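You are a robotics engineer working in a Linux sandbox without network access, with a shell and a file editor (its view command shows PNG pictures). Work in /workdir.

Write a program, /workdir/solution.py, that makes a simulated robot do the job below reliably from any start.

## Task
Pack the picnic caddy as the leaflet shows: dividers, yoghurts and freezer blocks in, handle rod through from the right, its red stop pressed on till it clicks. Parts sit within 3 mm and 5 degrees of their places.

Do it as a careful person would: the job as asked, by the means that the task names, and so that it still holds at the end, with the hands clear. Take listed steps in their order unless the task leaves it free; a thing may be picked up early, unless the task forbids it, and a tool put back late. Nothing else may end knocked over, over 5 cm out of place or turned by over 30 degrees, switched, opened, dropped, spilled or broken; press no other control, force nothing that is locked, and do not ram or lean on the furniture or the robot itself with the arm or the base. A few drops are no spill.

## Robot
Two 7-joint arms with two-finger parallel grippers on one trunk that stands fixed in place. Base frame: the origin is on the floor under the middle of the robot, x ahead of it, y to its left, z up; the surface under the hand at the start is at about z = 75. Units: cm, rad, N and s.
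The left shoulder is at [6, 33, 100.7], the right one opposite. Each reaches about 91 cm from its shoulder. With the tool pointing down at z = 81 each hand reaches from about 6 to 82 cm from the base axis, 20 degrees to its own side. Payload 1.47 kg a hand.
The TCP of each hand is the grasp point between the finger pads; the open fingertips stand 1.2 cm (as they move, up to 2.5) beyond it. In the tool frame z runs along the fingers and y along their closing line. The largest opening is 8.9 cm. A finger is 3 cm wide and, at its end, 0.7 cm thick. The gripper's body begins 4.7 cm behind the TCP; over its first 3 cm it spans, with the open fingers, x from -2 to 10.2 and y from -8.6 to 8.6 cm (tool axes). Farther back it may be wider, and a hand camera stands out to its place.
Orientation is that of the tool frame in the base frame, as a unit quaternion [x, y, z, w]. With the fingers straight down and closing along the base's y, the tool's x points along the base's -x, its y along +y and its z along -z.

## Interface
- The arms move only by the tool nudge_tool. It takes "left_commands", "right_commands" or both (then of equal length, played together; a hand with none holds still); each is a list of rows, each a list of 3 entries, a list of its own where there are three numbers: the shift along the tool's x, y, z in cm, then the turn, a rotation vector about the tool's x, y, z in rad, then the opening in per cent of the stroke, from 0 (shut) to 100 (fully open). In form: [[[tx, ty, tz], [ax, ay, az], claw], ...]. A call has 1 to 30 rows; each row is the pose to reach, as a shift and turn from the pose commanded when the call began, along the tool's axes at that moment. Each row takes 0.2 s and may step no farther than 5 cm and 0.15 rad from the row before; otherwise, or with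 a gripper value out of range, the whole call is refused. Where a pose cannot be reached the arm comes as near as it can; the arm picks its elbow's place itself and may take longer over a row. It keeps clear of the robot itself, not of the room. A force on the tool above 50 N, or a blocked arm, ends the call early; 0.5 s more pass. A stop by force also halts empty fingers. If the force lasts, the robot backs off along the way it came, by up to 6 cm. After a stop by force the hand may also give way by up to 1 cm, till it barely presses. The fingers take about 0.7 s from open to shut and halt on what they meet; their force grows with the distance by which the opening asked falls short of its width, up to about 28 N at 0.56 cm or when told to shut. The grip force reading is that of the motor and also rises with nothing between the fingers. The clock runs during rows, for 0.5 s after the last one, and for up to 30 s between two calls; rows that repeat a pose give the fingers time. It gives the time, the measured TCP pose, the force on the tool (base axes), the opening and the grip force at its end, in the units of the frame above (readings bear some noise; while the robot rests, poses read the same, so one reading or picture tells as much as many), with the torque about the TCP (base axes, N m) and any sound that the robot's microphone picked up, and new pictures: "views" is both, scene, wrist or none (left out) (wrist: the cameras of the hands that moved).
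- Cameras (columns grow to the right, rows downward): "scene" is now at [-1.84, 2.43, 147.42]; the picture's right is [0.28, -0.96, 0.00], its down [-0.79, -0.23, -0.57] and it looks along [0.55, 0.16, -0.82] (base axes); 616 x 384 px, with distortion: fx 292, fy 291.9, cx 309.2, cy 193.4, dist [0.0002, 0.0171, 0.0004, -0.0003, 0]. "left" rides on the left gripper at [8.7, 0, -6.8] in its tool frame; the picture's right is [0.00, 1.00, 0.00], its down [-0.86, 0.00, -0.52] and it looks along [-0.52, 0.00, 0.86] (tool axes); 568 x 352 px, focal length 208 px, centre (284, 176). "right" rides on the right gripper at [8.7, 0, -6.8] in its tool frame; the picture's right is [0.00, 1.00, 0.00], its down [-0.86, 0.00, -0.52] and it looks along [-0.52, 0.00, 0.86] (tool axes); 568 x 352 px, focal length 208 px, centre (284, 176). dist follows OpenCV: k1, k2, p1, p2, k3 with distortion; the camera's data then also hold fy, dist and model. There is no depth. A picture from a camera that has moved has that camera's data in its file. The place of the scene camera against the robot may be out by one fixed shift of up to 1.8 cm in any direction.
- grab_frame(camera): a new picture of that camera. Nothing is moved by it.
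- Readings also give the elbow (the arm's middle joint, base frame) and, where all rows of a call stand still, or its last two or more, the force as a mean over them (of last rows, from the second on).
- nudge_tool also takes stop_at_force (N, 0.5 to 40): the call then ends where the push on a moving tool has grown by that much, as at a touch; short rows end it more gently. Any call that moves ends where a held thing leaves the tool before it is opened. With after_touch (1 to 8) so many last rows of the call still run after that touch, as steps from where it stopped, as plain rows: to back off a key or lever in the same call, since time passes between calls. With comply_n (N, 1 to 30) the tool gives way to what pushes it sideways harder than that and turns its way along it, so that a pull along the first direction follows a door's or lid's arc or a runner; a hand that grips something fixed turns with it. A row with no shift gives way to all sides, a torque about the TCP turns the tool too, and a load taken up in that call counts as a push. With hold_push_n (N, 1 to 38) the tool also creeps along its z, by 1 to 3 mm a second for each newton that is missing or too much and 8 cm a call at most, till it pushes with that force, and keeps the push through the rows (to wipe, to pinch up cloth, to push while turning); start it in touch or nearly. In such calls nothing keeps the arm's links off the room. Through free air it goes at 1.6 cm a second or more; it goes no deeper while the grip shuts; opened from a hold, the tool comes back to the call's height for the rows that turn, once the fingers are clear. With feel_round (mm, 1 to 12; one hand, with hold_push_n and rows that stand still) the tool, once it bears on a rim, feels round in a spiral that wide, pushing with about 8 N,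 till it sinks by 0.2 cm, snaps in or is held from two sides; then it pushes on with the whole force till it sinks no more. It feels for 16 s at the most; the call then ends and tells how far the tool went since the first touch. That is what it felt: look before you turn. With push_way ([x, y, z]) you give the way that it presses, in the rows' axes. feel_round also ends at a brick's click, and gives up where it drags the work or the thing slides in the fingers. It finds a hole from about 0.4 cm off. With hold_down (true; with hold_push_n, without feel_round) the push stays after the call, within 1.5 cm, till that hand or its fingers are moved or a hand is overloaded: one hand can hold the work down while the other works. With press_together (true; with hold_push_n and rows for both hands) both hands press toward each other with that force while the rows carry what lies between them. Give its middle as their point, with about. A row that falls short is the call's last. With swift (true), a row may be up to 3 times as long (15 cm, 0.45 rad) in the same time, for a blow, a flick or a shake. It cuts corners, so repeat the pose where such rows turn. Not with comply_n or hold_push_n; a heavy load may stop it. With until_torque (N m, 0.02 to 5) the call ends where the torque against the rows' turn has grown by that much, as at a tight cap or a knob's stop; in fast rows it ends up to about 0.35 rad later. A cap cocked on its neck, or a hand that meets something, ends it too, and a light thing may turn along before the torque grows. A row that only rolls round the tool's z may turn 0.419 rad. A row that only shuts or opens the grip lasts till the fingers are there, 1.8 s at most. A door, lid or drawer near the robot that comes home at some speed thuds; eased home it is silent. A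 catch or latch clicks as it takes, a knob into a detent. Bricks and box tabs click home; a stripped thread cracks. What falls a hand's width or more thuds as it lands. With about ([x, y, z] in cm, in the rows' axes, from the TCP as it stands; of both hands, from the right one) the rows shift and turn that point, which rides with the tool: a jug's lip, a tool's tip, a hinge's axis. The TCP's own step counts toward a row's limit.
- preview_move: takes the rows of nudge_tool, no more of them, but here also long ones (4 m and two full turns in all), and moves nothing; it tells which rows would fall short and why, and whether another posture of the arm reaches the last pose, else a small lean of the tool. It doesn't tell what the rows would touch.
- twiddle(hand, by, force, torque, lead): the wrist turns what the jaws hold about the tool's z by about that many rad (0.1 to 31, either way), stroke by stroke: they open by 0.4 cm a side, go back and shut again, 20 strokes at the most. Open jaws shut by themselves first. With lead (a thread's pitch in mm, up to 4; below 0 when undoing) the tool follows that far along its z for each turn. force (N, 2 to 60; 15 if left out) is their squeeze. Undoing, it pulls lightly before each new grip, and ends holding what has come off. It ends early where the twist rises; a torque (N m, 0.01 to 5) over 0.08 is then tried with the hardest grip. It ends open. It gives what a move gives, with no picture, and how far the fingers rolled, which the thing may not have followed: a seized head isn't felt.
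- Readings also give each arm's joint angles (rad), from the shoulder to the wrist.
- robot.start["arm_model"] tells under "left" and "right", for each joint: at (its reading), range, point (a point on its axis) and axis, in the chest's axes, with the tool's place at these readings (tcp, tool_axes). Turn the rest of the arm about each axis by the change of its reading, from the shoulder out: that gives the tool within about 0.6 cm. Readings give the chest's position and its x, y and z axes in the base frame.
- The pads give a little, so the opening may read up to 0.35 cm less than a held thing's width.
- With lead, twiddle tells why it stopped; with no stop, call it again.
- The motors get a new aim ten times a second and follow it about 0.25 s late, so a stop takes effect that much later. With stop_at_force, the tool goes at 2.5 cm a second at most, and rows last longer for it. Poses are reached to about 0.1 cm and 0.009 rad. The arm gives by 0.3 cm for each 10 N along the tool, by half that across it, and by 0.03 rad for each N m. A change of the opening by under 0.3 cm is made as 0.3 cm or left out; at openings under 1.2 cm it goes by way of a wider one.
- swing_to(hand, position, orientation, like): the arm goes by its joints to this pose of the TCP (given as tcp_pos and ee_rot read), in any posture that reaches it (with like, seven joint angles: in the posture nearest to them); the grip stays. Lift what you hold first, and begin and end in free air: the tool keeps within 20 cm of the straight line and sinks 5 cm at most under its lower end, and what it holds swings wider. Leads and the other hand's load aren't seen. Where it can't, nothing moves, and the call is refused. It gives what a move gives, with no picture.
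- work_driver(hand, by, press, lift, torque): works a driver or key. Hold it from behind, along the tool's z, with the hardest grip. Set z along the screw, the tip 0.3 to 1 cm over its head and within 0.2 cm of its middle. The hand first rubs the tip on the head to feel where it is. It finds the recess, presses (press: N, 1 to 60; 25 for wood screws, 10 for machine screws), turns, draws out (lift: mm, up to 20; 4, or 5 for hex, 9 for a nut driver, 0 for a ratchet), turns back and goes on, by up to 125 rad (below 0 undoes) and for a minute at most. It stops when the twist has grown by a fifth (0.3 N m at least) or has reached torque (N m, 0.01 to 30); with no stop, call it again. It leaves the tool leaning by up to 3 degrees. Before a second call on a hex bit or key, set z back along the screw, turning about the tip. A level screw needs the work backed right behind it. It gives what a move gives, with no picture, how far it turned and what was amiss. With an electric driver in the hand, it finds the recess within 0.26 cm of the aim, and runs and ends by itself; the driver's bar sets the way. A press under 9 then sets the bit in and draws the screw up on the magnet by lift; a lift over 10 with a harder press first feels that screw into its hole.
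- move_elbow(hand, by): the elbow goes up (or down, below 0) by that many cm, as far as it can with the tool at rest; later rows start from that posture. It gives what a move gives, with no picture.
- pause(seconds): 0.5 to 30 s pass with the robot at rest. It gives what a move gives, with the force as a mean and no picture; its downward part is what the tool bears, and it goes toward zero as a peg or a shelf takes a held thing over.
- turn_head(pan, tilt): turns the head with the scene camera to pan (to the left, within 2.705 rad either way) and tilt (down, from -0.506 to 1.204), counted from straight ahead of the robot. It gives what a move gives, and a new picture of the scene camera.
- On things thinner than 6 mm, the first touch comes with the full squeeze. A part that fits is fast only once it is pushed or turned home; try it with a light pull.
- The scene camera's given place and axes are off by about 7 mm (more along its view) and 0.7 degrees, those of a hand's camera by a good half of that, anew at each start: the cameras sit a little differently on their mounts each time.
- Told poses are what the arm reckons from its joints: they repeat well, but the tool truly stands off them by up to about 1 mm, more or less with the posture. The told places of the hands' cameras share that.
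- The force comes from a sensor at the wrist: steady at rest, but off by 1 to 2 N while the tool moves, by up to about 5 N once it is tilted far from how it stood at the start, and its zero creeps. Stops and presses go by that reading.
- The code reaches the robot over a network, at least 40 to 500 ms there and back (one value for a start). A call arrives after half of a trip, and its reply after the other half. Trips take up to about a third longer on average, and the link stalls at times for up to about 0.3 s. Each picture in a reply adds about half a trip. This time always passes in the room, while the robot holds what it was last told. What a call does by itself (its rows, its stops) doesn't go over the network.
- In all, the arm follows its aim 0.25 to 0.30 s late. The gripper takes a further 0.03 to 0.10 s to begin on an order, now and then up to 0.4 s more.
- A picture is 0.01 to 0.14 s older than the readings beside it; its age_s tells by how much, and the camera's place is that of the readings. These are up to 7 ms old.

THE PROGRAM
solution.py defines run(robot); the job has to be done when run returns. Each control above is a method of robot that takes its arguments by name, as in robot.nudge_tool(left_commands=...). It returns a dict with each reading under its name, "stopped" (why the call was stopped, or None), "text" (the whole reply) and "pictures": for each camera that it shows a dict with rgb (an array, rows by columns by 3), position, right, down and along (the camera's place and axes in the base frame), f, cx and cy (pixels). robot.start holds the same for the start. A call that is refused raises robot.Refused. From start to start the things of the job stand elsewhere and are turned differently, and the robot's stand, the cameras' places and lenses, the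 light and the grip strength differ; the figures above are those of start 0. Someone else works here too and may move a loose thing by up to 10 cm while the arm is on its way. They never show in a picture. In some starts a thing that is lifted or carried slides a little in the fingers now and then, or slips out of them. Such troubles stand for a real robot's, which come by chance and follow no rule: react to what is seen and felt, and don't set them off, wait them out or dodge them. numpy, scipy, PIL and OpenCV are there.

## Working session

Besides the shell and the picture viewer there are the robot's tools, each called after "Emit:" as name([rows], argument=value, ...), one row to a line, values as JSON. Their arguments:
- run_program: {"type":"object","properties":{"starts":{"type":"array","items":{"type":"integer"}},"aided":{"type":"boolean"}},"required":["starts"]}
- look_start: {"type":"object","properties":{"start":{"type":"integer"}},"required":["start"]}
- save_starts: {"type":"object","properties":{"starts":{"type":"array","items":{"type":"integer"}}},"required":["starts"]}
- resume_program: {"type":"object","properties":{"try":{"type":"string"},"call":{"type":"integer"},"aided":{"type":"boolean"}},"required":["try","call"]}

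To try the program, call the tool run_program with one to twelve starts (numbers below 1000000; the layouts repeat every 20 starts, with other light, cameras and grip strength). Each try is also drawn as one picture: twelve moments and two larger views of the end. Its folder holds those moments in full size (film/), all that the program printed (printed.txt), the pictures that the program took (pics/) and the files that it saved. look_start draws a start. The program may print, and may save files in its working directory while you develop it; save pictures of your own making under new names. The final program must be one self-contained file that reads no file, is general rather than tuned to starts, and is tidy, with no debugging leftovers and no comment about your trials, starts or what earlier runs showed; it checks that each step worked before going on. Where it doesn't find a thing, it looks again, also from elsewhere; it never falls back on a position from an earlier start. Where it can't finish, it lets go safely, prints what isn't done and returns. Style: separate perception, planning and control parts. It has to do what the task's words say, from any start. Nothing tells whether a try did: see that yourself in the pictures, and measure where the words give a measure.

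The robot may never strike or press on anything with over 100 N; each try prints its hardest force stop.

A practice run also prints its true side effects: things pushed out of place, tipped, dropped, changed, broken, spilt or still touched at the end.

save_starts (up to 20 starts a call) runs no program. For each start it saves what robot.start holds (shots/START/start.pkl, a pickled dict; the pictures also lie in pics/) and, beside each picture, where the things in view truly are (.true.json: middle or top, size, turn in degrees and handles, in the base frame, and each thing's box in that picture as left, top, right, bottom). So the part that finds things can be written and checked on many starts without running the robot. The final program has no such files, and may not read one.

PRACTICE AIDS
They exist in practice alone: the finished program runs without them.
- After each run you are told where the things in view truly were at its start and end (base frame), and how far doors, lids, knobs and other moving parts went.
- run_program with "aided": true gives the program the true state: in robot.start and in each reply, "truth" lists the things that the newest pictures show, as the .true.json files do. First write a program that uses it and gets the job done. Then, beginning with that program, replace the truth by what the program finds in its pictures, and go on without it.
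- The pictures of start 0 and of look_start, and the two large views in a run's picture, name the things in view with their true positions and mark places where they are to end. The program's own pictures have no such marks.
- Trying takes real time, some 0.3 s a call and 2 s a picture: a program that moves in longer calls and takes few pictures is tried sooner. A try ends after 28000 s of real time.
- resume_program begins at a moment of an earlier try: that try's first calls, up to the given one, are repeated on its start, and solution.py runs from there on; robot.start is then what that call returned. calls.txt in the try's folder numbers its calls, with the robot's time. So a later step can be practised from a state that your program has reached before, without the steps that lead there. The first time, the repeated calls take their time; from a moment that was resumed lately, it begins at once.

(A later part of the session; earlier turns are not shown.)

```bash
cd /workdir && cat src/g_pilot.py; cat dev/tossplan.py; cat /tmp/t1.py; cat dev/lib1.py
```

```text
# ======================================================================================
# Control: moving over the table, looking and handling
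# ======================================================================================

class Pilot(Arms):
    """Moves the hands and what they hold over the table, and keeps the table's state up to date."""

    def __init__(self, robot, table):
        super().__init__(robot)
        self.table = table

    def view(self, camera, pictures):
        return View(camera, pictures[camera], self.table.mounts[camera], self.tools, self.openings, self.elbows)

    def look(self, *cameras):
        return [self.view(camera, self.robot.grab_frame(camera=camera)['pictures']) for camera in cameras]

    def glance(self, pan):
        """Turn the head, and look down at the table."""
        self.note(self.robot.turn_head(pan=pan, tilt=0.96))
        return self.look('scene')

    def extent(self, hand):
        return extent(hand, self.tools, self.openings[hand], self.table.bodies)

    def above(self, hand, goal):
        """The lowest pose over a goal that is clear of everything."""
        return Skyline(self.table.obstacles()).over(goal, self.extent(hand))

    def rise(self, hand):
        goal = self.above(hand, self.tools[hand])
        if gap(goal, self.tools[hand])[0] > 0.3:
            self.go(hand, goal)

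    def nearness(self, hand, tool):
        """The cost of a pose for how little room it leaves the other arm."""
        return max(0.0, 5 - gap_between(limbs(hand, tool, self.openings[hand]), self.limbs(OTHER[hand]))) / 3

    def crowded(self, hand, poses):
        """Whether a path would bring the arm, or what it holds, too near the other arm."""
        part, others, frames = self.table.held_by(hand), self.limbs(OTHER[hand]), [self.tools[hand], *poses]
        series = [[gap_between(limbs(hand, frame, self.openings[hand]), others) for frame in frames]]
        if part:
            series.append([gap_between(as_balls(apply(frame @ part.pose, part.shape.skeleton)), others)
                           for frame in frames])
        return any(min(gaps) < min(0.5, gaps[0] - 0.3) for gaps in series)

    def route(self, hand, goal):
        """The straightest path to a spot over a pose that keeps clear of the other arm, if there is any.

        If the arm reaches high enough, it also clears a caddy that has been moved since it was last seen.
        """
        table, start, points = self.table, self.tools[hand], self.extent(hand)
        away = unit(((start + goal) / 2 - self.tools[OTHER[hand]])[:3, 3] * [1, 1, 0])
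        for leeway in ([Body('leeway', table.caddy.pose)], []):
            skyline = Skyline(table.obstacles() + leeway)
            top = skyline.over(goal, points)
            for bulge in (0, 5, 10) if table.held_by(OTHER[hand]) else (0,):
                poses = flight(start, top, self.turning(hand, goal), points, skyline, bulge * away)
                reached = not leeway or max(stretch(hand, frame) for frame in poses) < LONGEST_STRETCH
                if reached and not self.crowded(hand, poses + line(top, goal, 3)):
                    return poses
            if reached:
                break
        return None

    def cross(self, hand, goal, make_way):
        """Go to a spot over a pose; the other hand makes way if it is free."""
        poses = self.route(hand, goal)
        for aside in (0, 9, 18):
            if not poses and make_way and not self.table.held_by(OTHER[hand]):
                self.park(OTHER[hand], aside, False)
                poses = self.route(hand, goal)
        if not poses:
            raise Trouble('the arms are in each other\'s way')
        self.travel(hand, poses)
        self.check_hold(hand)

    def fly(self, hand, goal, make_way=True):
        """Go to a pose over the top of everything."""
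        if self.wound_up(hand):
            self.cross(hand, parking_pose(self.table, hand, 0), make_way)
            self.unwind(hand)
        self.cross(hand, goal, make_way)
        self.land(hand, goal)
        self.check_hold(hand)

    def park(self, hand, aside=0, make_way=True):
        """Bring a hand up and out to its own side, or by so much farther."""
        goal = parking_pose(self.table, hand, aside)
        if ((goal - self.tools[hand])[:3, 3] * [-(aside > 0), SIDES[hand], 1]).max() > 3:
            self.fly(hand, goal, make_way)

    def watch(self, hand, eye, target):
        """Bring a hand's camera to an eye point and aim it at a target, both in the caddy's frame."""
        options = [(cost + effort(hand, tool, 0) + self.nearness(hand, tool), tool)
                   for cost, tool in outlooks(*apply(self.table.caddy.pose, [eye, target]))]
        tool = cheapest(options, lambda tool: 0 if self.route(hand, tool) else 0.5)[1]
        if gap(self.tools[hand], tool)[0] > 1.5:
            self.fly(hand, tool)

    def circle(self, hand, first, last, variation=0):
        """Four views in four directions, from over a line of spots; variations look from higher up and askew."""
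        stations = list(zip((50, 140, 230, 310), (12, 0, 12, 0), np.linspace(first, last, 4)))
        views = []
        for roll, pitch, (x, y, _) in stations[::1 if self.state[f'{hand}_joint angles'][6] < 0 else -1]:
            spot = (max(x, 42), y, TABLE_TOP + 24 + 6 * (variation % 2))
            yaw = bearing(hand, spot) + SIDES[hand] * (roll + 15 * (variation % 3) * np.sign(180 - roll))
            self.fly(hand, self.above(hand, within_reach(hand, pointing(spot, yaw, pitch))))
            views += self.look(hand)
        return views

    def check_hold(self, hand):
        part = self.table.held_by(hand)
        if part and not self.holds(hand):
            raise Trouble(f'the {part.kind} slipped out of the {hand} hand')

    def squeeze(self, hand, kind, expected):
        """Grip a part, a yoghurt no harder than it needs; tells whether it is there with about that width."""
        for opening in (expected - np.array([0.33, 0.63, 0.93]) if 'yoghurt' in kind else [0]):
            if self.grip(hand, opening) - opening > 0.17:
                return -0.6 < self.openings[hand] - expected < 0.4
        return False

    def close_on(self, way, out):
        """With the hand open before a part: go round it, from the given side, and grip it.

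        Where the fingertips have to go low, they feel for the floor first.
        """
        hand, part, grip, opening = way
        goal, expected = part.at(self.tools) @ grip, width(part.kind, grip)
        self.go(hand, moved(goal, (overreach(way, self.tools, out) + 0.7) * out))
        growth = fingertip(expected) - fingertip(opening)
        low = apply(goal, fingertip(expected) * Z)[2] < floor_under(goal, self.table.trays) + 0.25
        if self.feel(hand, moved(goal, -(growth + 0.5) * low * out), *((4, 0.1) if low else (7, 0.4))):
            if (self.tools[hand] - goal)[:3, 3] @ out > 0.35:
                raise Trouble(f'the fingers met something on their way to the {part.kind}')
            self.go(hand, moved(self.tools[hand], (growth + 0.08) * out))
        if not self.squeeze(hand, part.kind, expected):
            self.grip(hand, opening)
            raise Trouble(f'the {part.kind} is not between the fingers')
        frame = inverse(self.tools[hand]) @ part.at(self.tools)
        part.pose, part.carrier = moved(frame, -(frame @ grip)[1, 3] * Y), hand

    def pick(self, way, lift=2.5):
        hand, part, grip, opening = way
        out = upward(part.at() @ grip)
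        self.rise(hand)
        self.grip(hand, opening)
        try:
            self.fly(hand, moved(part.at() @ grip, (overreach(way, self.tools, out) + 1.8) * out))
            self.table.track(self.look(hand), *filter(None, [part.carrier, part]))
            part.origin = part.at()
            self.close_on(way, out)
        except Trouble:
            part.doubts += 1
            self.table.failed_poses.append(part.at() @ grip)
            raise
        self.go(hand, moved(self.tools[hand], lift * Z), 0.8)
        self.check_hold(hand)

    def nudge(self, hand, tool, stroke, by_the_top):
        """Bring the shut fingers down to a pose, or lightly onto whatever is there, and make a stroke."""
        self.park(OTHER[hand])
        self.grip(hand, 0)
        self.table.failed_poses.append(tool)  # unless the part gets away from here
        self.fly(hand, tool @ shift(z=-3.5))
        touched = self.feel(hand, tool @ shift(z=1.2 * by_the_top), 3, 0.1)
        pressing = {'hold_push_n': 4, 'push_way': (-tool[2, :3]).tolist()} if touched else {}
        self.follow(hand, line(self.tools[hand], moved(self.tools[hand], stroke), 0.4), stop_at_force=12, **pressing)
        self.go(hand, self.tools[hand] @ shift(z=-3.5), 0.5)

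    def take_over(self, part, hand, grip, distance=1.3):
        """Take a part that the other hand holds, after a look from a distance; that hand lets go and draws back."""
        giver, way = part.carrier, Way(hand, part, grip, width(part.kind, grip) + 1.9)
        goal = part.at(self.tools) @ grip
        self.grip(hand, way.opening)
        self.fly(hand, goal @ shift(z=-overreach(way, self.tools, -goal[:3, 2]) - distance))
        self.table.track(self.look(*HANDS), part)
        self.close_on(way, -goal[:3, 2])
        self.grip(giver, self.openings[giver] + 1.9)
        self.go(giver, self.tools[giver] @ shift(z=-4 if part.kind == 'rod' else -6))

    def let_go(self, part, opening=None, away=None):
        hand, grip = part.carrier, inverse(part.pose)
        way = Way(hand, part, grip, opening or release_opening(part.kind, grip))
        self.table.rest(part, part.at(self.tools))
        self.grip(hand, way.opening)
        self.go(hand, moved(self.tools[hand], (overreach(way, self.tools, Z) + 1.8) * Z if away is None else away), 1.0)

    def holding(self, part, place):
        """The tool pose that has a held part at a pose in the caddy's frame."""
        return self.table.caddy.pose @ place @ inverse(part.pose)

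    def located(self, part):
        return inverse(self.table.caddy.pose) @ part.at(self.tools)

    def align(self, part, place, across, tolerance, tries):
        """Bring a held part to a pose in the caddy's frame by eye, minding two of the caddy's axes."""
        corners = box(*zip(part.shape.low, part.shape.high))
        self.raise_elbow(part.carrier)
        for _ in range(tries):
            self.table.track(self.look(*HANDS), self.table.caddy, part)
            error = np.abs(apply(self.located(part), corners) - apply(place, corners))
            if error[:, across].max() < tolerance and error.max() < 0.3:
                return
            self.go(part.carrier, self.holding(part, place), 1.0, stop_at_force=20)

    def set_down(self, part, frame):
        """Lower a held part onto whatever bears it at a pose in the base frame."""
        hand, goal = part.carrier, frame @ inverse(part.pose)
        self.go(hand, moved(goal, (self.tools[hand][2, 3] - goal[2, 3]) * Z), 1.0)
        early = self.tools[hand][2, 3] > goal[2, 3] + 1.3 and self.feel(hand, moved(goal, 1.0 * Z), 5, 0.5)
        if not early:
            self.feel(hand, moved(goal, -1.0 * Z), 4, 0.12)
        if self.tools[hand][2, 3] - goal[2, 3] > 2.0:
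            raise Trouble(f'the {part.kind} met something on its way down')
        part.pose = inverse(self.tools[hand]) @ frame

    def put_down(self, part, frame):
        """Carry a held part to a pose; one that is in doubt may have swung down in the fingers, and goes high."""
        hand, sag = part.carrier, 0.0
        if part.doubts:
            sag = 0.8 * np.abs(apply(part.pose, part.shape.skeleton)[:, 0]).max()
            self.go(hand, raised(hand, self.tools[hand], sag))
        self.fly(hand, raised(hand, self.above(hand, frame @ inverse(part.pose)), sag))
        self.set_down(part, frame)
        self.let_go(part)
"""usage: tossplan.py cases..."""
import sys; __name__='x'; exec(open('/workdir/dev/drops.py').read()); os.chdir('/tmp/toss'); note=lambda *a: None; SPY=type('S',(),dict(n=0))
def load(case):
    rng, layout, stage, T = setup(case); i,true=pickle.load(open(f'/tmp/toss/{case}.pkl','rb')); part=T.bodies[i]
    for b,f in list(zip(T.bodies,true))[3:]: T.rest(b,f)
    kind,place=PLACES[stage]
    for k,pl in PLACES[stage:3] if 'short' in kind else ():
        others=[p for p in T.spare(kind) if p is not part and p.at()[2,2]>.97 and clearance(p.shape,p.at(),[part])>.15]
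        if others: others[0].pose,others[0].carrier=pl,T.caddy
        else: place=pl; break
    return layout,stage,T,part,place
if sys.argv[0].endswith('tossplan.py'):
  for case in map(int,sys.argv[1:]):
    layout,stage,T,part,place=load(case); f=part.at(); t=inverse(T.frame)@f; t0=time.time()
    if t[2,3]<-1: _print(case,'FLOOR'); continue
    if part not in T.spare(part.kind): _print(case,'SEATED'); continue
    zone='caddy' if part.carrier else 'tray' if floor_under(f,T.trays)>TABLE_TOP else 'table'
    cost,way=plan_fetch(T,[part],place); more=''; verdict='easy' if cost<AWKWARD else 'awkward' if cost<TOO_HARD else 'HARD'
    if cost>AWKWARD:
        c,n=plan_clearing(T,part)[0],plan_nudge(T,part)[0]; more+=f' clear {c:.1f} nudge {n:.1f}'
        if cost>TOO_HARD and min(c,n)<TOO_HARD: verdict='room'
    if cost<2*TOO_HARD and inverse(way.grip)[2,2]>-.7:
        part.pose,part.carrier=inverse(way.grip),way.hand; h=plan_handover(T,part,place)[0]; more+=f' handover {h:.1f}'
        if h>AWKWARD: verdict+='+BADHAND'; more+=f' aside {plan_setting_aside(T,part)[0]:.1f}'
    _print(case,verdict,f'L{layout}',part.kind[:5],zone,t[:3,3].round(1),'up',f[2,:3].round(2),f'cost {cost:.1f}',more,f'{time.time()-t0:.0f}s',flush=True)
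exec(open('/workdir/dev/lib1.py').read())
run='/tmp/sim/u/1059'; kind='freezer block'; p=np.array([60.63,-7.33,77.38])
fs=[f'{run}/v{n:04d}.pkl' for n in (56,58,60,62)]
M=new_mounts(); V=[load_view(f,M,True) for f in fs]
for v in V:
    if 'gains' in v.d: v.mount.gains=v.d['gains']
T=load_table(V[-1].d,M); known=[b for b in T.bodies if not(b.kind==kind and np.linalg.norm(b.at(V[-1].tools)[:3,3]-p)<2)]
for h in (0.5,0.2,0.0):
    MARKS['freezer block'] = [ring(0.4, CAP_FOOT + h, 8), ring(1.7, CAP_FOOT, 8)], (-Z,)
    area=(p[:2]-5,p[:2]+5); F=find(kind,V,area,known,1,[(area,TABLE_TOP)],lambda b:True)
    b=F[0]; o=Body(kind,b.pose@UPSIDE_DOWN); fit(V,{o:PROPPED},known,reaches=(8,5,3,2)); o.mark=mark_score(V,o,known)
    print(h,b.pose[:3,3],b.pose[:3,2],o.pose[:3,3],f'sup {b.support:.2f}/{o.support:.2f} mark {b.mark:.2f}/{o.mark:.2f} tint {b.tint:.2f}/{o.tint:.2f}')
import glob, json, pickle, sys, time
exec(''.join(open(f).read() for f in sorted(glob.glob('/workdir/src/*.py'))))
np.set_printoptions(precision=2, suppress=True, linewidth=200)
KINDS = {'picnic caddy': 'caddy', 'short divider': 'short divider', 'long divider': 'long divider', 'freezer block': 'freezer block',
         'grape yoghurt': 'grape yoghurt', 'orange yoghurt': 'orange yoghurt', 'handle rod': 'rod', 'red end stop': 'stop'}
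def true_bodies(s):
    T = json.load(open(f'/workdir/shots/{s % 20}/pics/000_scene.true.json'))['things']
    L = [t for t in T if 'long div' in t['name']][0]; I = [t for t in T if 'sealed' in t['name'] or 'freezer' in t['name']]
    B = [Body('tray', flat(*L['centre'][:2], 75, L['yaw']) @ shift(y=-8)), Body('tray', flat(*np.mean([t['centre'][:2] for t in I], 0), 75, I[0]['yaw']))]
    for t in T:
        k = [v for n, v in KINDS.items() if n in t['name']]
        if k:
            c = list(t['centre'])
            if k[0] == 'caddy': c[2] = 75
            B.append(Body(k[0], flat(*c, t['yaw']) if k[0] != 'rod' else flat(*c, L['yaw']) @ turn(Y, 90)))
    return B
def new_mounts():
    m = {hand: Mount(spreads(0.4, 0.4, 0.5, 0.6, 0.6, 0.6)) for hand in HANDS}
    m['scene'] = Mount(spreads(1.2, 1.2, 1.2, 0.8, 0.8, 0.8)); return m
def start_views(s, mounts):
    st = pickle.load(open(f'/workdir/shots/{s}/start.pkl', 'rb'))
    class R: start = st
    a = Arms(R)
    return [View(c, st['pictures'][c], mounts[c], a.tools, a.openings, a.elbows) for c in ('scene', 'left', 'right')], a
def load_view(f, mounts, with_error=False):
    d = pickle.load(open(f, 'rb'))
    t = d['told']
    pic = dict(rgb=cv2.imdecode(d['rgb'], 1), position=t[:3, 3], right=t[:3, 0], down=t[:3, 1], along=t[:3, 2], f=d['focal'][0], fy=d['focal'][1], cx=d['centre'][0] + .5, cy=d['centre'][1] + .5)
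    if with_error: mounts[d['cam']].error = d['error']
    v = View(d['cam'], pic, mounts[d['cam']], d['tools'], d['openings'], d.get('elbows') or {h: posture(h, d['tools'][h])[1] for h in HANDS}); v.d = d
    return v
def labels(view, bodies, step=2):
    """ray cast: index of body per sampled pixel, and the hit point in the body's frame"""
    px = np.stack(np.meshgrid(np.arange(0, view.size[0], step), np.arange(0, view.size[1], step)), -1)
    rays = view.rays(px.reshape(-1, 2)); eye = view.camera[:3, 3]
    best = np.full(len(rays), 1e9); lab = np.full(len(rays), -1); hit = np.zeros((len(rays), 3))
    for i, (sol, fr) in enumerate([(b.shape, b.at(view.tools)) for b in bodies] + view.arms):
        back = inverse(fr); e = apply(back, eye); r = rays @ back[:3, :3].T
        idx = np.nonzero(sol.may_block(e, e + 200 * r))[0]
        if not len(idx): continue
        rate = (r[idx].astype('f4') @ sol.normals).reshape(len(idx), *sol.planes.shape[:2]); rate[rate == 0] = 1e-9
        cr = -(sol.planes[..., :3] @ e + sol.planes[..., 3]) / rate
        en = np.where(rate < 0, cr, 0).max(2); lv = np.where(rate > 0, cr, 1e9).min(2)
        t = np.where(lv > en, en, 1e9).min(1); w = t < best[idx]
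        best[idx[w]] = t[w]; lab[idx[w]] = i if i < len(bodies) else -2; hit[idx[w]] = e + r[idx[w]] * t[w, None]
    return lab.reshape(px.shape[:2]), hit.reshape(*px.shape[:2], 3), px
def draw(view, bodies, s=2):
    im = cv2.resize(view.rgb[..., ::-1], None, fx=s, fy=s, interpolation=cv2.INTER_CUBIC).copy()
    for b in bodies:
        t = Trace(view, b, [o for o in bodies if o is not b])
        if len(t.points):
            for p in t.place()[1]: cv2.circle(im, tuple(np.round(((p + .5) * s - .5) * 8).astype(int)), 6, (0, 255, 0), -1, cv2.LINE_AA, 3)
    return im if view.name == 'scene' else im[::-1, ::-1]
def load_table(d, mounts=None):
    T = Table()
    if mounts: T.mounts = mounts
    B = [Body(b[0], inverse(d['tools'][b[2]]) @ b[1], b[2]) if b[2] else Body(b[0], b[1]) for b in d['bodies']]
    T.trays, T.caddy, T.parts = B[:2], B[2], B[3:]
    for p in T.parts:
        if not p.carrier and not T.caddy.carrier: T.rest(p, p.pose)
    return T
def true_err(b, v):
    T = [t for t in v.d['truth'] or [] if any(n in t['name'] and k == b.kind for n, k in KINDS.items())]
    if not T: return np.full(3, np.nan)
    p = b.at(v.tools)[:3, 3] + 7.85 * Z * (b.kind == 'caddy')
    return p - min(T, key=lambda t: np.linalg.norm(p - t['centre']))['centre']
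```

```bash
cd /workdir && cat runs/062_start1057/printed.txt | head -30; grep -n "" runs/063_start1057/notes.txt | tail -40 | cut -c1-200; ls runs/063_start1057 | head -20
```

```text
put in the short divider: the caddy is not where it was
recover: the left hand fell short by 23.3 cm (stopped in row 14 (left hand): the held thing left the tool; the commanded pose is now the measured one)
put in the short divider: the short divider slipped out of the left hand
put in the short divider: there is no way to take the short divider
put in the short divider: there is no way to take the short divider
put in the short divider: there is no way to take the short divider
put in the short divider: there is no way to take the short divider
put in the short divider: there is no way to take the short divider
put in the short divider: there is no way to take the short divider
Not done: put in the short divider; put in the long divider; put in the freezer block; put in the freezer block; put in the grape yoghurt; put in the grape yoghurt; put in the grape yoghurt; put in the orange yoghurt; put in the orange yoghurt; put in the orange yoghurt; put in all yoghurts and freezer blocks; thread the rod; press the stop on; check the result
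58:122 905   rest short divider  [41.74 20.07 80.82] [-0.28 -0.68  0.68] 0.68
59:130 932   see l+l+l+l | caddy s0.95 d0.06/0.1 err[-0.02 -0.04  0.07] tilt 0
60:130 932   see l+l+l+l | orange yoghurt s0.97 d0.05/0.0 err[-0.03 -0.02  0.01] tilt 0 | grape yoghurt s0.35? d0.00/0.0 err[-0.07 -0.05  0.01] tilt 0 | long divider s0.97 d0.04/0.0 err[-0.   -0.01 -0
61:130 932   rest short divider  [58.84 45.54 80.86] [ 0.91 -0.42 -0.  ] 0.67
62:130 932   plan short divider 43.33 left [58.84 45.54 80.86] tool z [ 0.17 -0.59 -0.79] grip [-3.9   0.18 -0.08] yaw -108 open 6.29 23.9s
63:130 932   plan short divider 43.33 left [58.84 45.54 80.86] tool z [ 0.17 -0.59 -0.79] grip [-3.9   0.18 -0.08] yaw -108 open 6.29 24.4s
64:130 932   drawing short divider 39.56 left [58.67 45.37 83.81] [-14.03  14.26   0.  ] True 11.5s
65:130 932 PRINT put in the short divider: there is no way to take the short divider
66:130 932 RECOVER
67:133 932   see s+l+r | caddy s0.95 d0.06/0.1 err[-0.08 -0.02  0.07] tilt 0
68:133 932   see s+l+r | orange yoghurt s0.99 d0.04/0.0 err[-0.01  0.    0.02] tilt 0 | orange yoghurt s0.96 d0.04/0.0 err[-0.07 -0.02  0.02] tilt 0 | grape yoghurt s0.99 d0.04/0.0 err[-0.03 -0.08 -0.
69:133 932   plan short divider 43.47 left [58.91 45.78 80.86] tool z [ 0.16 -0.6  -0.79] grip [-3.9   0.18 -0.08] yaw -109 open 6.29 23.4s
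70:133 932   plan short divider 43.47 left [58.91 45.78 80.86] tool z [ 0.16 -0.6  -0.79] grip [-3.9   0.18 -0.08] yaw -109 open 6.29 23.8s
71:133 932   drawing short divider 39.54 left [58.74 45.62 83.81] [-14.02  14.27   0.  ] True 11.2s
72:133 932 PRINT put in the short divider: there is no way to take the short divider
73:133 932 RECOVER
74:136 932   see s+l+r | caddy s0.95 d0.00/0.0 err[-0.08 -0.02  0.07] tilt 0
75:136 932   see s+l+r | orange yoghurt s0.97 d0.01/0.0 err[-0.01  0.01  0.02] tilt 0 | orange yoghurt s0.95 d0.01/0.0 err[-0.07 -0.01  0.02] tilt 0 | grape yoghurt s0.99 d0.01/0.0 err[-0.04 -0.07 -0.
76:136 932   plan short divider 43.48 left [58.95 45.75 80.86] tool z [ 0.17 -0.59 -0.79] grip [-3.9   0.73 -0.32] yaw -108 open 6.29 23.2s
77:136 932   plan short divider 43.48 left [58.95 45.75 80.86] tool z [ 0.17 -0.59 -0.79] grip [-3.9   0.73 -0.32] yaw -108 open 6.29 23.7s
78:136 932   drawing short divider 39.58 left [58.78 45.58 83.81] [-14.01  14.27   0.  ] True 11.1s
79:136 932 PRINT put in the short divider: there is no way to take the short divider
80:136 932 RECOVER
81:139 932   see s+l+r | caddy s0.94 d0.01/0.0 err[-0.08 -0.02  0.07] tilt 0
82:139 932   see s+l+r | orange yoghurt s0.97 d0.01/0.0 err[-0.    0.01  0.02] tilt 0 | orange yoghurt s0.96 d0.01/0.0 err[-0.06 -0.    0.02] tilt 0 | grape yoghurt s0.99 d0.01/0.0 err[-0.03 -0.07 -0.
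83:139 932   plan short divider 43.65 left [59.04 45.71 80.86] tool z [ 0.18 -0.59 -0.79] grip [-3.9   0.73 -0.32] yaw -108 open 6.29 22.8s
84:139 932   plan short divider 43.65 left [59.04 45.71 80.86] tool z [ 0.18 -0.59 -0.79] grip [-3.9   0.73 -0.32] yaw -108 open 6.29 23.3s
85:139 932   drawing short divider 39.68 left [58.73 46.03 84.12] [-14.02  14.27   0.  ] True 11.0s
86:139 932 PRINT put in the short divider: there is no way to take the short divider
87:139 932 RECOVER
88:142 932   see s+l+r | caddy s0.97 d0.00/0.0 err[-0.08 -0.02  0.07] tilt 0
89:142 932   see s+l+r | orange yoghurt s0.96 d0.00/0.0 err[-0.    0.01  0.02] tilt 0 | orange yoghurt s0.97 d0.01/0.0 err[-0.06 -0.01  0.02] tilt 0 | grape yoghurt s0.99 d0.01/0.0 err[-0.03 -0.08 -0.
90:142 932   plan short divider 43.65 left [59.04 45.74 80.86] tool z [ 0.18 -0.59 -0.79] grip [-3.9   0.73 -0.32] yaw -107 open 6.29 23.8s
91:142 932   plan short divider 43.65 left [59.04 45.74 80.86] tool z [ 0.18 -0.59 -0.79] grip [-3.9   0.73 -0.32] yaw -107 open 6.29 24.3s
92:142 932   drawing short divider 39.68 left [58.73 46.05 84.12] [-14.02  14.27   0.  ] True 11.4s
93:142 932 PRINT put in the short divider: there is no way to take the short divider
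94:142 932 RECOVER
95:145 932   see s+l+r | caddy s0.95 d0.00/0.0 err[-0.08 -0.01  0.08] tilt 0
96:145 932   see s+l+r | orange yoghurt s0.97 d0.01/0.0 err[0.   0.01 0.02] tilt 0 | orange yoghurt s0.95 d0.01/0.0 err[-0.07 -0.    0.02] tilt 0 | grape yoghurt s0.99 d0.01/0.0 err[-0.03 -0.08 -0.01]
97:146 1091 PRINT Not done: put in the short divider
calls.txt
film
film.png
log.txt
notes.txt
o0006.jpg
o0008.jpg
o0010.jpg
o0012.jpg
o0017.jpg
o0019.jpg
o0021.jpg
o0023.jpg
o0026.jpg
o0029.jpg
o0031.jpg
o0033.jpg
o0035.jpg
o0036.jpg
o0037.jpg
```

```bash
cd /workdir && cat src/a_geom.py | sed -n 1,216p
```

```text
"""Packs the picnic caddy: dividers, freezer blocks, yoghurts, the handle rod and its stop.

Perception finds things by colour and fits their known shapes to the edges in the pictures.
Planning chooses hands, grips and paths. Control moves the arms by eye and by feel.
The job, at the end of the file, takes the leaflet's steps in order and checks each one.

Lengths are in cm and angles in degrees, unless a name or a docstring says otherwise.
A pose is a 4 x 4 matrix.
"""

from collections import namedtuple
from functools import lru_cache, partial
from itertools import product

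import cv2
import numpy as np
from scipy.linalg import block_diag
from scipy.ndimage import maximum_filter
from scipy.spatial import ConvexHull
from scipy.spatial.transform import Rotation

# ======================================================================================
# Geometry
# ======================================================================================

X, Y, Z = np.eye(3)


class Trouble(Exception):
    """A step did not work out."""


def unit(v):
    v = np.asarray(v, float)
    return v / np.maximum(np.linalg.norm(v, axis=-1, keepdims=True), 1e-12)


def rotation(vector):
    return Rotation.from_rotvec(np.array(vector, float)).as_matrix()


def rotvec(matrix):
    return Rotation.from_matrix(matrix[:3, :3]).as_rotvec()


def pose(position=(0, 0, 0), matrix=np.eye(3)):
    result = np.eye(4)
    result[:3, :3], result[:3, 3] = matrix[:3, :3], position
    return result


def shift(x=0.0, y=0.0, z=0.0):
    return pose((x, y, z))


def turn(axis, degrees):
    return pose(matrix=rotation(np.radians(degrees) * np.asarray(axis, float)))


def flat(x, y, z, yaw):
    return shift(x, y, z) @ turn(Z, yaw)


def inverse(frame):
    return pose(-frame[:3, :3].T @ frame[:3, 3], frame[:3, :3].T)


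def apply(frame, points):
    return np.asarray(points, float) @ frame[:3, :3].T + frame[:3, 3]


def adjoint(frame):
    """Turns a small shift and turn in a frame's own axes into one in its parent's."""
    axes = frame[:3, :3]
    return np.block([[axes, np.cross(frame[:3, 3], axes.T).T], [np.zeros((3, 3)), axes]])


def moved(frame, offset):
    """The frame shifted along the base's axes."""
    return pose(frame[:3, 3] + offset, frame)


def spun(frame, toward):
    """The frame turned about its z axis till its x axis points toward a direction, as nearly as it can."""
    return frame @ turn(Z, heading(toward @ frame[:3, :3]))


def heading(direction):
    return float(np.degrees(np.arctan2(direction[1], direction[0])))


def yaw_of(frame):
    return heading(frame[:3, 0])


def wrap(angle, period=360.0):
    return (angle + period / 2) % period - period / 2


def angle_between(a, b):
    return float(np.degrees(np.arccos(np.clip(unit(a) @ unit(b), -1, 1))))


def gap(a, b):
    """Distance and angle between two poses."""
    return (float(np.linalg.norm(a[:3, 3] - b[:3, 3])),
            float(np.degrees(np.linalg.norm(rotvec(inverse(a) @ b)))))


def box(xs, ys, zs):
    return np.array([(x, y, z) for x in xs for y in ys for z in zs], float)


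def ring(radius, z, count):
    angles = np.arange(count) * 2 * np.pi / count
    return np.c_[radius * np.cos(angles), radius * np.sin(angles), np.full(count, z)]


def blunt_box(xs, ys, zs, chamfer):
    inner = [np.array(span) + [chamfer, -chamfer] for span in (xs, ys, zs)]
    return np.vstack([box(xs, *inner[1:]), box(inner[0], ys, inner[2]), box(*inner[:2], zs)])


class Solids:
    """A union of convex solids, each given by its corners."""

    def __init__(self, corners):
        self.corners = [np.asarray(c, float) for c in corners]
        hulls = [np.unique(ConvexHull(c).equations.round(5), axis=0) for c in self.corners]
        self.planes = np.tile([0.0, 0, 0, -1], (len(hulls), max(map(len, hulls)), 1))
        for row, hull in zip(self.planes, hulls):
            row[:len(hull)] = hull
        self.normals = self.planes[..., :3].reshape(-1, 3).T.astype('f4')
        self.low, self.high = np.vstack(self.corners).min(0), np.vstack(self.corners).max(0)

    def depth(self, points):
        """Roughly the signed distance of each point from the surface, below 0 inside."""
        heights = (points @ self.normals).reshape(len(points), *self.planes.shape[:2])
        return (heights + self.planes[..., 3]).max(2).min(1)

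    def may_block(self, eye, points):
        """Whether the line from the eye to each point passes through the bounding box."""
        crossings = (np.array([self.low, self.high]) - eye)[:, None] / (points - eye + 1e-9)
        return np.maximum(crossings.min(0).max(1), 0) < np.minimum(crossings.max(0).min(1), 1)

    def blocks(self, eye, points, margin=0.08):
        """Whether the line from the eye to each point passes through a solid."""
        rays = (points - eye).astype('f4')
        rate = (rays @ self.normals).reshape(len(points), *self.planes.shape[:2])
        rate[rate == 0] = 1e-9
        crossing = -(self.planes[..., :3] @ eye + self.planes[..., 3]).astype('f4') / rate
        enter = np.where(rate < 0, crossing, 0).max(2)
        leave = np.where(rate > 0, crossing, 1).min(2)
        length = np.linalg.norm(rays, axis=1)[:, None]
        return ((np.minimum(leave, 1) - np.maximum(enter, 0)) * length > margin).any(1)


class Shape(Solids):
    """Solids together with points along the edges that a camera can see."""

    def __init__(self, corners, spacing=0.4, rims=(), profile=None):
        super().__init__(corners)
        self.profile, self.spacing = profile, spacing
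        found = [] if profile is not None else [self._sharp_edges()]
        for radius, frame in rims:
            circle = ring(radius, 0, max(16, int(2 * np.pi * radius / spacing)))
            found.append((apply(frame, circle), unit(np.cross(Z, circle)) @ frame[:3, :3].T))
        self.points, self.tangents = (np.vstack(part) for part in zip(*found))
        hoops = [ring(radius, z, 8) for a, b in zip(profile or [], (profile or [])[1:])
                 for radius, z in np.linspace(a, b, 2 + int((b[1] - a[1]) / 1.2))[1:-1]]
        self.skeleton = np.vstack([self.points, *self.corners, *hoops])

    def _sharp_edges(self):
        points, tangents = [], []
        for corners in self.corners:
            hull = ConvexHull(corners)
            for face, neighbours in enumerate(hull.neighbors):
                for other in neighbours[neighbours > face]:
                    if hull.equations[face, :3] @ hull.equations[other, :3] < 0.999:
                        a, b = corners[np.intersect1d(hull.simplices[face], hull.simplices[other])]
                        count = max(1, round(np.linalg.norm(b - a) / self.spacing))
                        points.append(a + np.outer((np.arange(count) + 0.5) / count, b - a))
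                        tangents.append(np.tile(unit(b - a), (count, 1)))
        points, tangents = np.vstack(points), np.vstack(tangents)
        across = unit(np.cross(tangents, [0.31, 0.57, 0.76]))
        filled = np.mean([self.depth(points + 0.02 * (c * across + s * np.cross(tangents, across))) < 0
                          for c, s, _ in ring(1, 0, 20)], axis=0)
        return points[filled < 0.42], tangents[filled < 0.42]

    def edges(self, eye):
        """Edge points and their tangents, with the outline of a round shape seen from the eye."""
        points, tangents = [self.points], [self.tangents]
        profile = self.profile or []
        for (r0, z0), (r1, z1) in zip(profile, profile[1:]):
            if z1 - z0 < 0.3:
                continue
            cosine = (r0 + (r1 - r0) / (z1 - z0) * (eye[2] - z0)) / max(np.hypot(*eye[:2]), 1e-6)
            if abs(cosine) >= 1:
                continue
            count = max(1, round((z1 - z0) / self.spacing))
            for side in (-1, 1):
                angle = np.arctan2(eye[1], eye[0]) + side * np.arccos(cosine)
                out = np.array([np.cos(angle), np.sin(angle), 0])
                a, b = r0 * out + z0 * Z, r1 * out + z1 * Z
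                points.append(a + np.outer((np.arange(count) + 0.5) / count, b - a))
                tangents.append(np.tile(unit(b - a), (count, 1)))
        return np.vstack(points), np.vstack(tangents)


def turned_shape(profile, rims, spacing):
    """A shape that is round about its z axis, from (radius, height) pairs."""
    slices = [np.vstack([ring(r0, z0, 16), ring(r1, z1, 16)])
              for (r0, z0), (r1, z1) in zip(profile, profile[1:]) if z1 > z0]
    circles = [(profile[i][0], shift(z=profile[i][1])) for i in rims]
    return Shape(slices, spacing, circles, profile)
```

```bash
cd /workdir && cat dev/drops.py; cat dev/batch.sh; cat dev/sn.sh; grep -E "HARD|BADHAND" /tmp/toss/plan0.txt
```

```text
"""usage: drops.py tag case...   A case number picks layout, stage and where on its way the part slips; /tmp/sim/tag/case has the logs."""
import os, sys
exec(open('/workdir/dev/lib1.py').read().replace('/workdir/src/', os.environ.get('SRC', '/workdir/src/')))
exec(open('/workdir/dev/sim.py').read())
hooks = open('/workdir/dev/hooks.py').read().replace("    if a not in SAID: _print", "    if 0: _print").replace("    overlay(views)\n    note('  see'", "    note('  see'")
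hooks = hooks.replace("        tr = [t for t in (Trace(v, b,", "        continue\n        tr = [t for t in (Trace(v, b,")
exec(hooks)
class Over(BaseException): pass
STAGES = [0, 1, 2, 3, 3, 4, 5, 6, 7, 8, 9, 10, 11, 12, 12, 13, 13]
def setup(case):
    rng = np.random.default_rng(case); layout = int(rng.integers(20)); stage = STAGES[case % len(STAGES)] if case < 10000 else case % 4
    B = true_bodies(layout); T = Table(); T.trays, T.caddy, T.parts = B[:2], B[2], B[3:]; T.known = True; T.caddy.support = 1
    if not stands_square(T): T.caddy.pose = square_place(T)
    for p in T.parts: p.pose = p.origin = T.squared(p)
    for kind, place in PLACES[:stage]:
        spare = T.spare(kind); p = min(spare, key=lambda p: gap(p.pose, T.caddy.pose)[0] + 20 * rng.random()); p.pose, p.carrier = place, T.caddy
    return rng, layout, stage, T
def toss(case, rng, S, T, kind, place):
    part = min(T.spare(kind), key=lambda p: gap(p.pose, T.caddy.pose)[0] + 20 * rng.random()); i = T.bodies.index(part); u = rng.uniform(-.25, 1); end = T.caddy.pose @ place
    p = part.pose[:3, 3] + max(u, 0) * (end - part.pose)[:3, 3]; p[2] = TABLE_TOP + (rng.uniform(5.5, 13) if u < 0 else np.interp(u, (0, .4), (13.5, 20.5)))
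    f = flat(*p, yaw_of(part.pose) + max(u, 0) * (rng.choice([-90, 90]) if 'short' in kind else rng.choice([18, 18, 198, -162]))) @ turn(X, rng.normal(0, 6)) @ turn(Y, rng.normal(0, 12))
    if case == 10002: f = T.caddy.pose @ shift(-14.6, -2.3, 5.45) @ turn(Z, 10) @ turn(Y, -69) @ turn(X, 90)
    j = S.m.body_jntadr[S.ids[i]]; a = S.m.jnt_qposadr[j]; S.d.qpos[a:a + 7] = np.r_[f[:3, 3] * M_, quat(f)]; a = S.m.jnt_dofadr[j]
    if case != 10002: S.d.qvel[a:a + 6] = np.r_[rng.normal(0, .05, 2) + (u > 0) * .1 * unit((end - part.pose)[:2, 3]), 0, rng.normal(0, 1.2, 3)]
    for _ in range(120): S.tick({})
    return i, f
def play_case(case, tag):
    global SPY
    rng, layout, stage, T = setup(case); os.makedirs(f'/tmp/sim/{tag}/{case}', exist_ok=True); os.chdir(f'/tmp/sim/{tag}/{case}'); os.system('rm -f *')
    S = Sim(layout, T.bodies, T.frame, case, {h: parking_pose(T, h, 0) for h in HANDS}); SPY = Spy(S); SPY.n = 41; J = Job(SPY); J.table = J.pilot.table = T
    kind, place = PLACES[stage]; t0 = time.time(); state = dict(left=rng.uniform(3, 14) if rng.random() < .4 else rng.uniform(10, 38 if kind == 'stop' else 60), dropped=False, seen=False); said = []
    if case >= 10000:
        state['which'], f = toss(case, rng, S, T, kind, place); state['dropped'] = True; p = T.bodies[state['which']]; p.pose = f; T.forget(p, None); J.pilot.fly('left', pointing(f[:3, 3] * (1, 1, 0) + 99 * Z, 90))
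    elif case >= 5000:
        i = min((i for i, p in enumerate(T.bodies) if p in T.spare(kind)), key=lambda i: rng.random()); state['dropped'] = True; state['which'] = i; f = T.bodies[i].pose @ UPSIDE_DOWN
        if kind == 'stop': f = moved(f, np.r_[rng.uniform(-1, 2), rng.uniform(-4, 4), 0])
        a = S.m.jnt_qposadr[S.m.body_jntadr[S.ids[i]]]; S.d.qpos[a:a + 7] = np.r_[f[:3, 3] * M_ + (0, 0, .0003), quat(f)]; T.bodies[i].doubts = 1; [S.tick({}) for _ in range(30)]; note('LIES'); J.recover()
    if case >= 1000: state['left'] = rng.uniform(6, 24)
    def on_tick(h, way):
        state['left'] -= way; part = T.held_by(h)
        late = part and np.linalg.norm((S.tool(h) - T.caddy.pose @ place @ inverse(part.pose))[:2, 3]) < (1 if kind != 'stop' else 5)
        if (state['left'] < 0 or late) and not state['dropped']:
            state['dropped'] = True; S.slip_width = S.opening(h); S.slip(h, True); note('DROP', apply(inverse(T.caddy.pose), S.tool(h)[:3, 3]))
            state['which'] = min((i for i, k in enumerate(S.kinds) if k == part.kind), key=lambda i: np.linalg.norm((S.true()[i] - S.tool(h))[:3, 3]))
            S.kick = S.ids[state['which']], np.r_[rng.normal(0, .05, 2), 0, rng.normal(0, 1.2, 3)]
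    S.on_tick = on_tick if not os.environ.get('NODROP') else None
    def where(i):
        f = S.true()[i]; c = inverse(S.true()[2]) @ f; t = inverse(S.frame) @ f
        zone = 'floor' if t[2, 3] < -2 else 'caddy' if (np.abs(c[:2, 3]) < (12.5, 7)).all() else next((n + ' tray' for n, g in zip('LR', S.true()) if (np.abs((inverse(g) @ f)[:2, 3]) < (15, 10.5)).all()), 'table')
        return f'{zone} {(c if zone == "caddy" else t)[:3, 3].round(1)} tilt {angle_between(f[:3, 2], Z):.0f}'
    recover = J.recover
    def recover_():
        if state['dropped'] and not state['seen']:
            for _ in range(150): S.tick({})
            state['seen'] = where(state['which']); note('LIES', state['seen']); spot = S.true()[state['which']][:3, 3]
            cv2.imwrite('drop.png', S.snapshot(spot)); pickle.dump((S.kinds, S.true(), state['which']), open('drop.pkl', 'wb'))
            if any(f[2, 3] < 70 for f in S.true()): state['seen'] += ' FLOOR'; raise Over
        said.append(1)
        if time.time() - t0 > 330: raise Over
        recover()
    J.recover = recover_; steps = J.steps(); steps = steps[2:14] + steps[15:16]
    def stop_step():
        stop = J.fetch_stop(); J.pilot.fly('left', J.pilot.holding(stop, stop_place(4))); J.pilot.watch('right', (-3, -20, 23), (-14, 0, 13)); J.pilot.align(stop, stop_place(2.5), ACROSS_THE_ROD, 0.1, 3)
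    steps.append(('stop', stop_step, False)); last = stage; ok = True
    try:
        if case >= 10000: succeeds('recover', J.recover)
        while True:
            ok = J.attempt(*steps[last][:2])
            strays = [p for p in T.parts if p.kind not in ('rod', 'stop') and p in T.spare(p.kind) and (p.carrier or p.pose[2, 2] < .97)]
            if not ok or last >= 11 or not (strays or T.missing()): break
            last += 1
        if ok and 4 <= stage < 12 and last == 11: ok = J.attempt('inspect', J.inspect)
    except Over: ok = False
    C = inverse(S.true()[2]); bad = [k for k, p in PLACES[:last + 1] if min(misfit(k, C @ f, p if k != 'stop' else stop_place(2.5)) for kk, f in zip(S.kinds, S.true()) if kk == k) > (1.3 if last >= 11 else 3)]
    cv2.imwrite('end.png', S.snapshot(S.true()[state.get('which', 2)][:3, 3]))
    _print(case, 'FLOOR' if 'FLOOR' in str(state['seen']) else 'ok' if ok and not bad else 'FAIL', f'L{layout} s{stage}', kind, '|', state['seen'], '| troubles', len(said), 'calls', SPY.n - 41, f'F{S.hardest:.0f}', f'{time.time() - t0:.0f}s', bad[:2] or '', flush=True)
if __name__ == '__main__':
    for case in map(int, sys.argv[2:]):
        try: play_case(case, sys.argv[1])
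        except Exception: _print(case, 'CRASH', traceback.format_exc()[-700:], flush=True)
# usage: batch.sh tag cases...
export OMP_NUM_THREADS=1 OPENBLAS_NUM_THREADS=1
tag=$1; shift; mkdir -p /tmp/sim/$tag; rm -rf /tmp/sim/$tag/src; cp -r /workdir/src /tmp/sim/$tag/src; export SRC=/tmp/sim/$tag/src/
echo "$@" | tr ' ' '\n' | xargs -P2 -n1 python /workdir/dev/drops.py $tag > /tmp/sim/$tag/out.txt 2>&1
awk '{print $2}' /tmp/sim/$tag/out.txt | sort | uniq -c | tr '\n' ' '
# usage: sn.sh tag case [pattern]
grep -v "   !" /tmp/sim/$1/$2/notes.txt | sed -n '/LIES/,$p' | grep "${3:-LIES\|PRINT\|plan\|FORGET\|rest\|drawing\|handover}" | awk '{k=$0; sub(/[0-9.]+s$/,"",k); if (k!=p) print; p=k}' | cut -c1-${W:-170}
10006 awkward+BADHAND L7 short tray [-21.7   4.    2.2] up [ 0.   -0.73  0.68] cost 5.8  clear 0.2 nudge 9.1 handover 5.3 aside 36.2 24s
10008 HARD L9 short caddy [-8.3  7.3  3.7] up [-0.5  -0.87  0.02] cost 16.7  clear inf nudge inf handover 3.0 16s
10014 HARD L4 short caddy [-4.8  2.   3.9] up [ 0.54  0.84 -0.02] cost 18.2  clear inf nudge inf handover 3.7 20s
10017 easy+BADHAND L18 short tray [-33.3   0.9   2.7] up [0.09 0.74 0.67] cost 4.0  handover 9.6 aside 38.1 7s
10022 easy+BADHAND L14 short tray [-37.7   0.7   1.8] up [-0. -1.  0.] cost 2.5  handover 7.7 aside 12.9 6s
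10076 HARD L15 short table [-13.8   6.7   0.2] up [-0.  1.  0.] cost 36.7  clear inf nudge inf 30s
10058 HARD L6 short caddy [6.8 3.7 3.6] up [ 0.46 -0.89 -0.03] cost 16.4  clear inf nudge inf handover 1.7 25s
10084 HARD L2 short caddy [-8.8  4.9  3.8] up [0.51 0.86 0.02] cost 17.7  clear inf nudge inf handover 2.8 23s
10085 easy+BADHAND L11 short tray [-21.7   3.9   1.8] up [-0. -1. -0.] cost 3.4  handover 8.0 aside 12.8 7s
10089 easy+BADHAND L9 short tray [-26.7   2.6   1.8] up [ 0.14 -0.97  0.18] cost 3.9  handover 8.5 aside 33.6 8s
10073 HARD L16 short caddy [-8.4  4.9  5.7] up [ 0. -1. -0.] cost 10.3  clear inf nudge inf handover 1.4 21s
10100 HARD L11 short caddy [-12.4   3.6   5.9] up [-0.92  0.4  -0.  ] cost 10.5  clear inf nudge inf handover 1.7 2s
10094 room+BADHAND L16 short tray [-17.1   6.    1.4] up [0. 1. 0.] cost 15.4  clear 0.9 nudge 3.6 handover 8.7 aside 34.5 35s
10107 HARD L18 long  tray [-31.7   9.    2.5] up [ 0.   -0.58  0.81] cost 10.3  clear inf nudge inf handover 2.1 7s
10096 awkward+BADHAND L2 short caddy [-6.3 10.4  4.2] up [-0.58  0.82  0.05] cost 6.8  clear inf nudge inf handover 8.6 aside 13.2 25s
10110 HARD L14 short caddy [7.5 8.7 3.8] up [-0.5  -0.87  0.02] cost 10.4  clear inf nudge inf handover 0.9 30s
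10126 HARD L10 short caddy [-8.3  6.1  4.6] up [-0.49  0.78  0.39] cost 10.7  clear inf nudge inf handover 1.1 21s
10128 HARD L9 short caddy [-2.2  9.5  0.9] up [-0. -1.  0.] cost 10.4  clear inf nudge inf handover 2.6 20s
```

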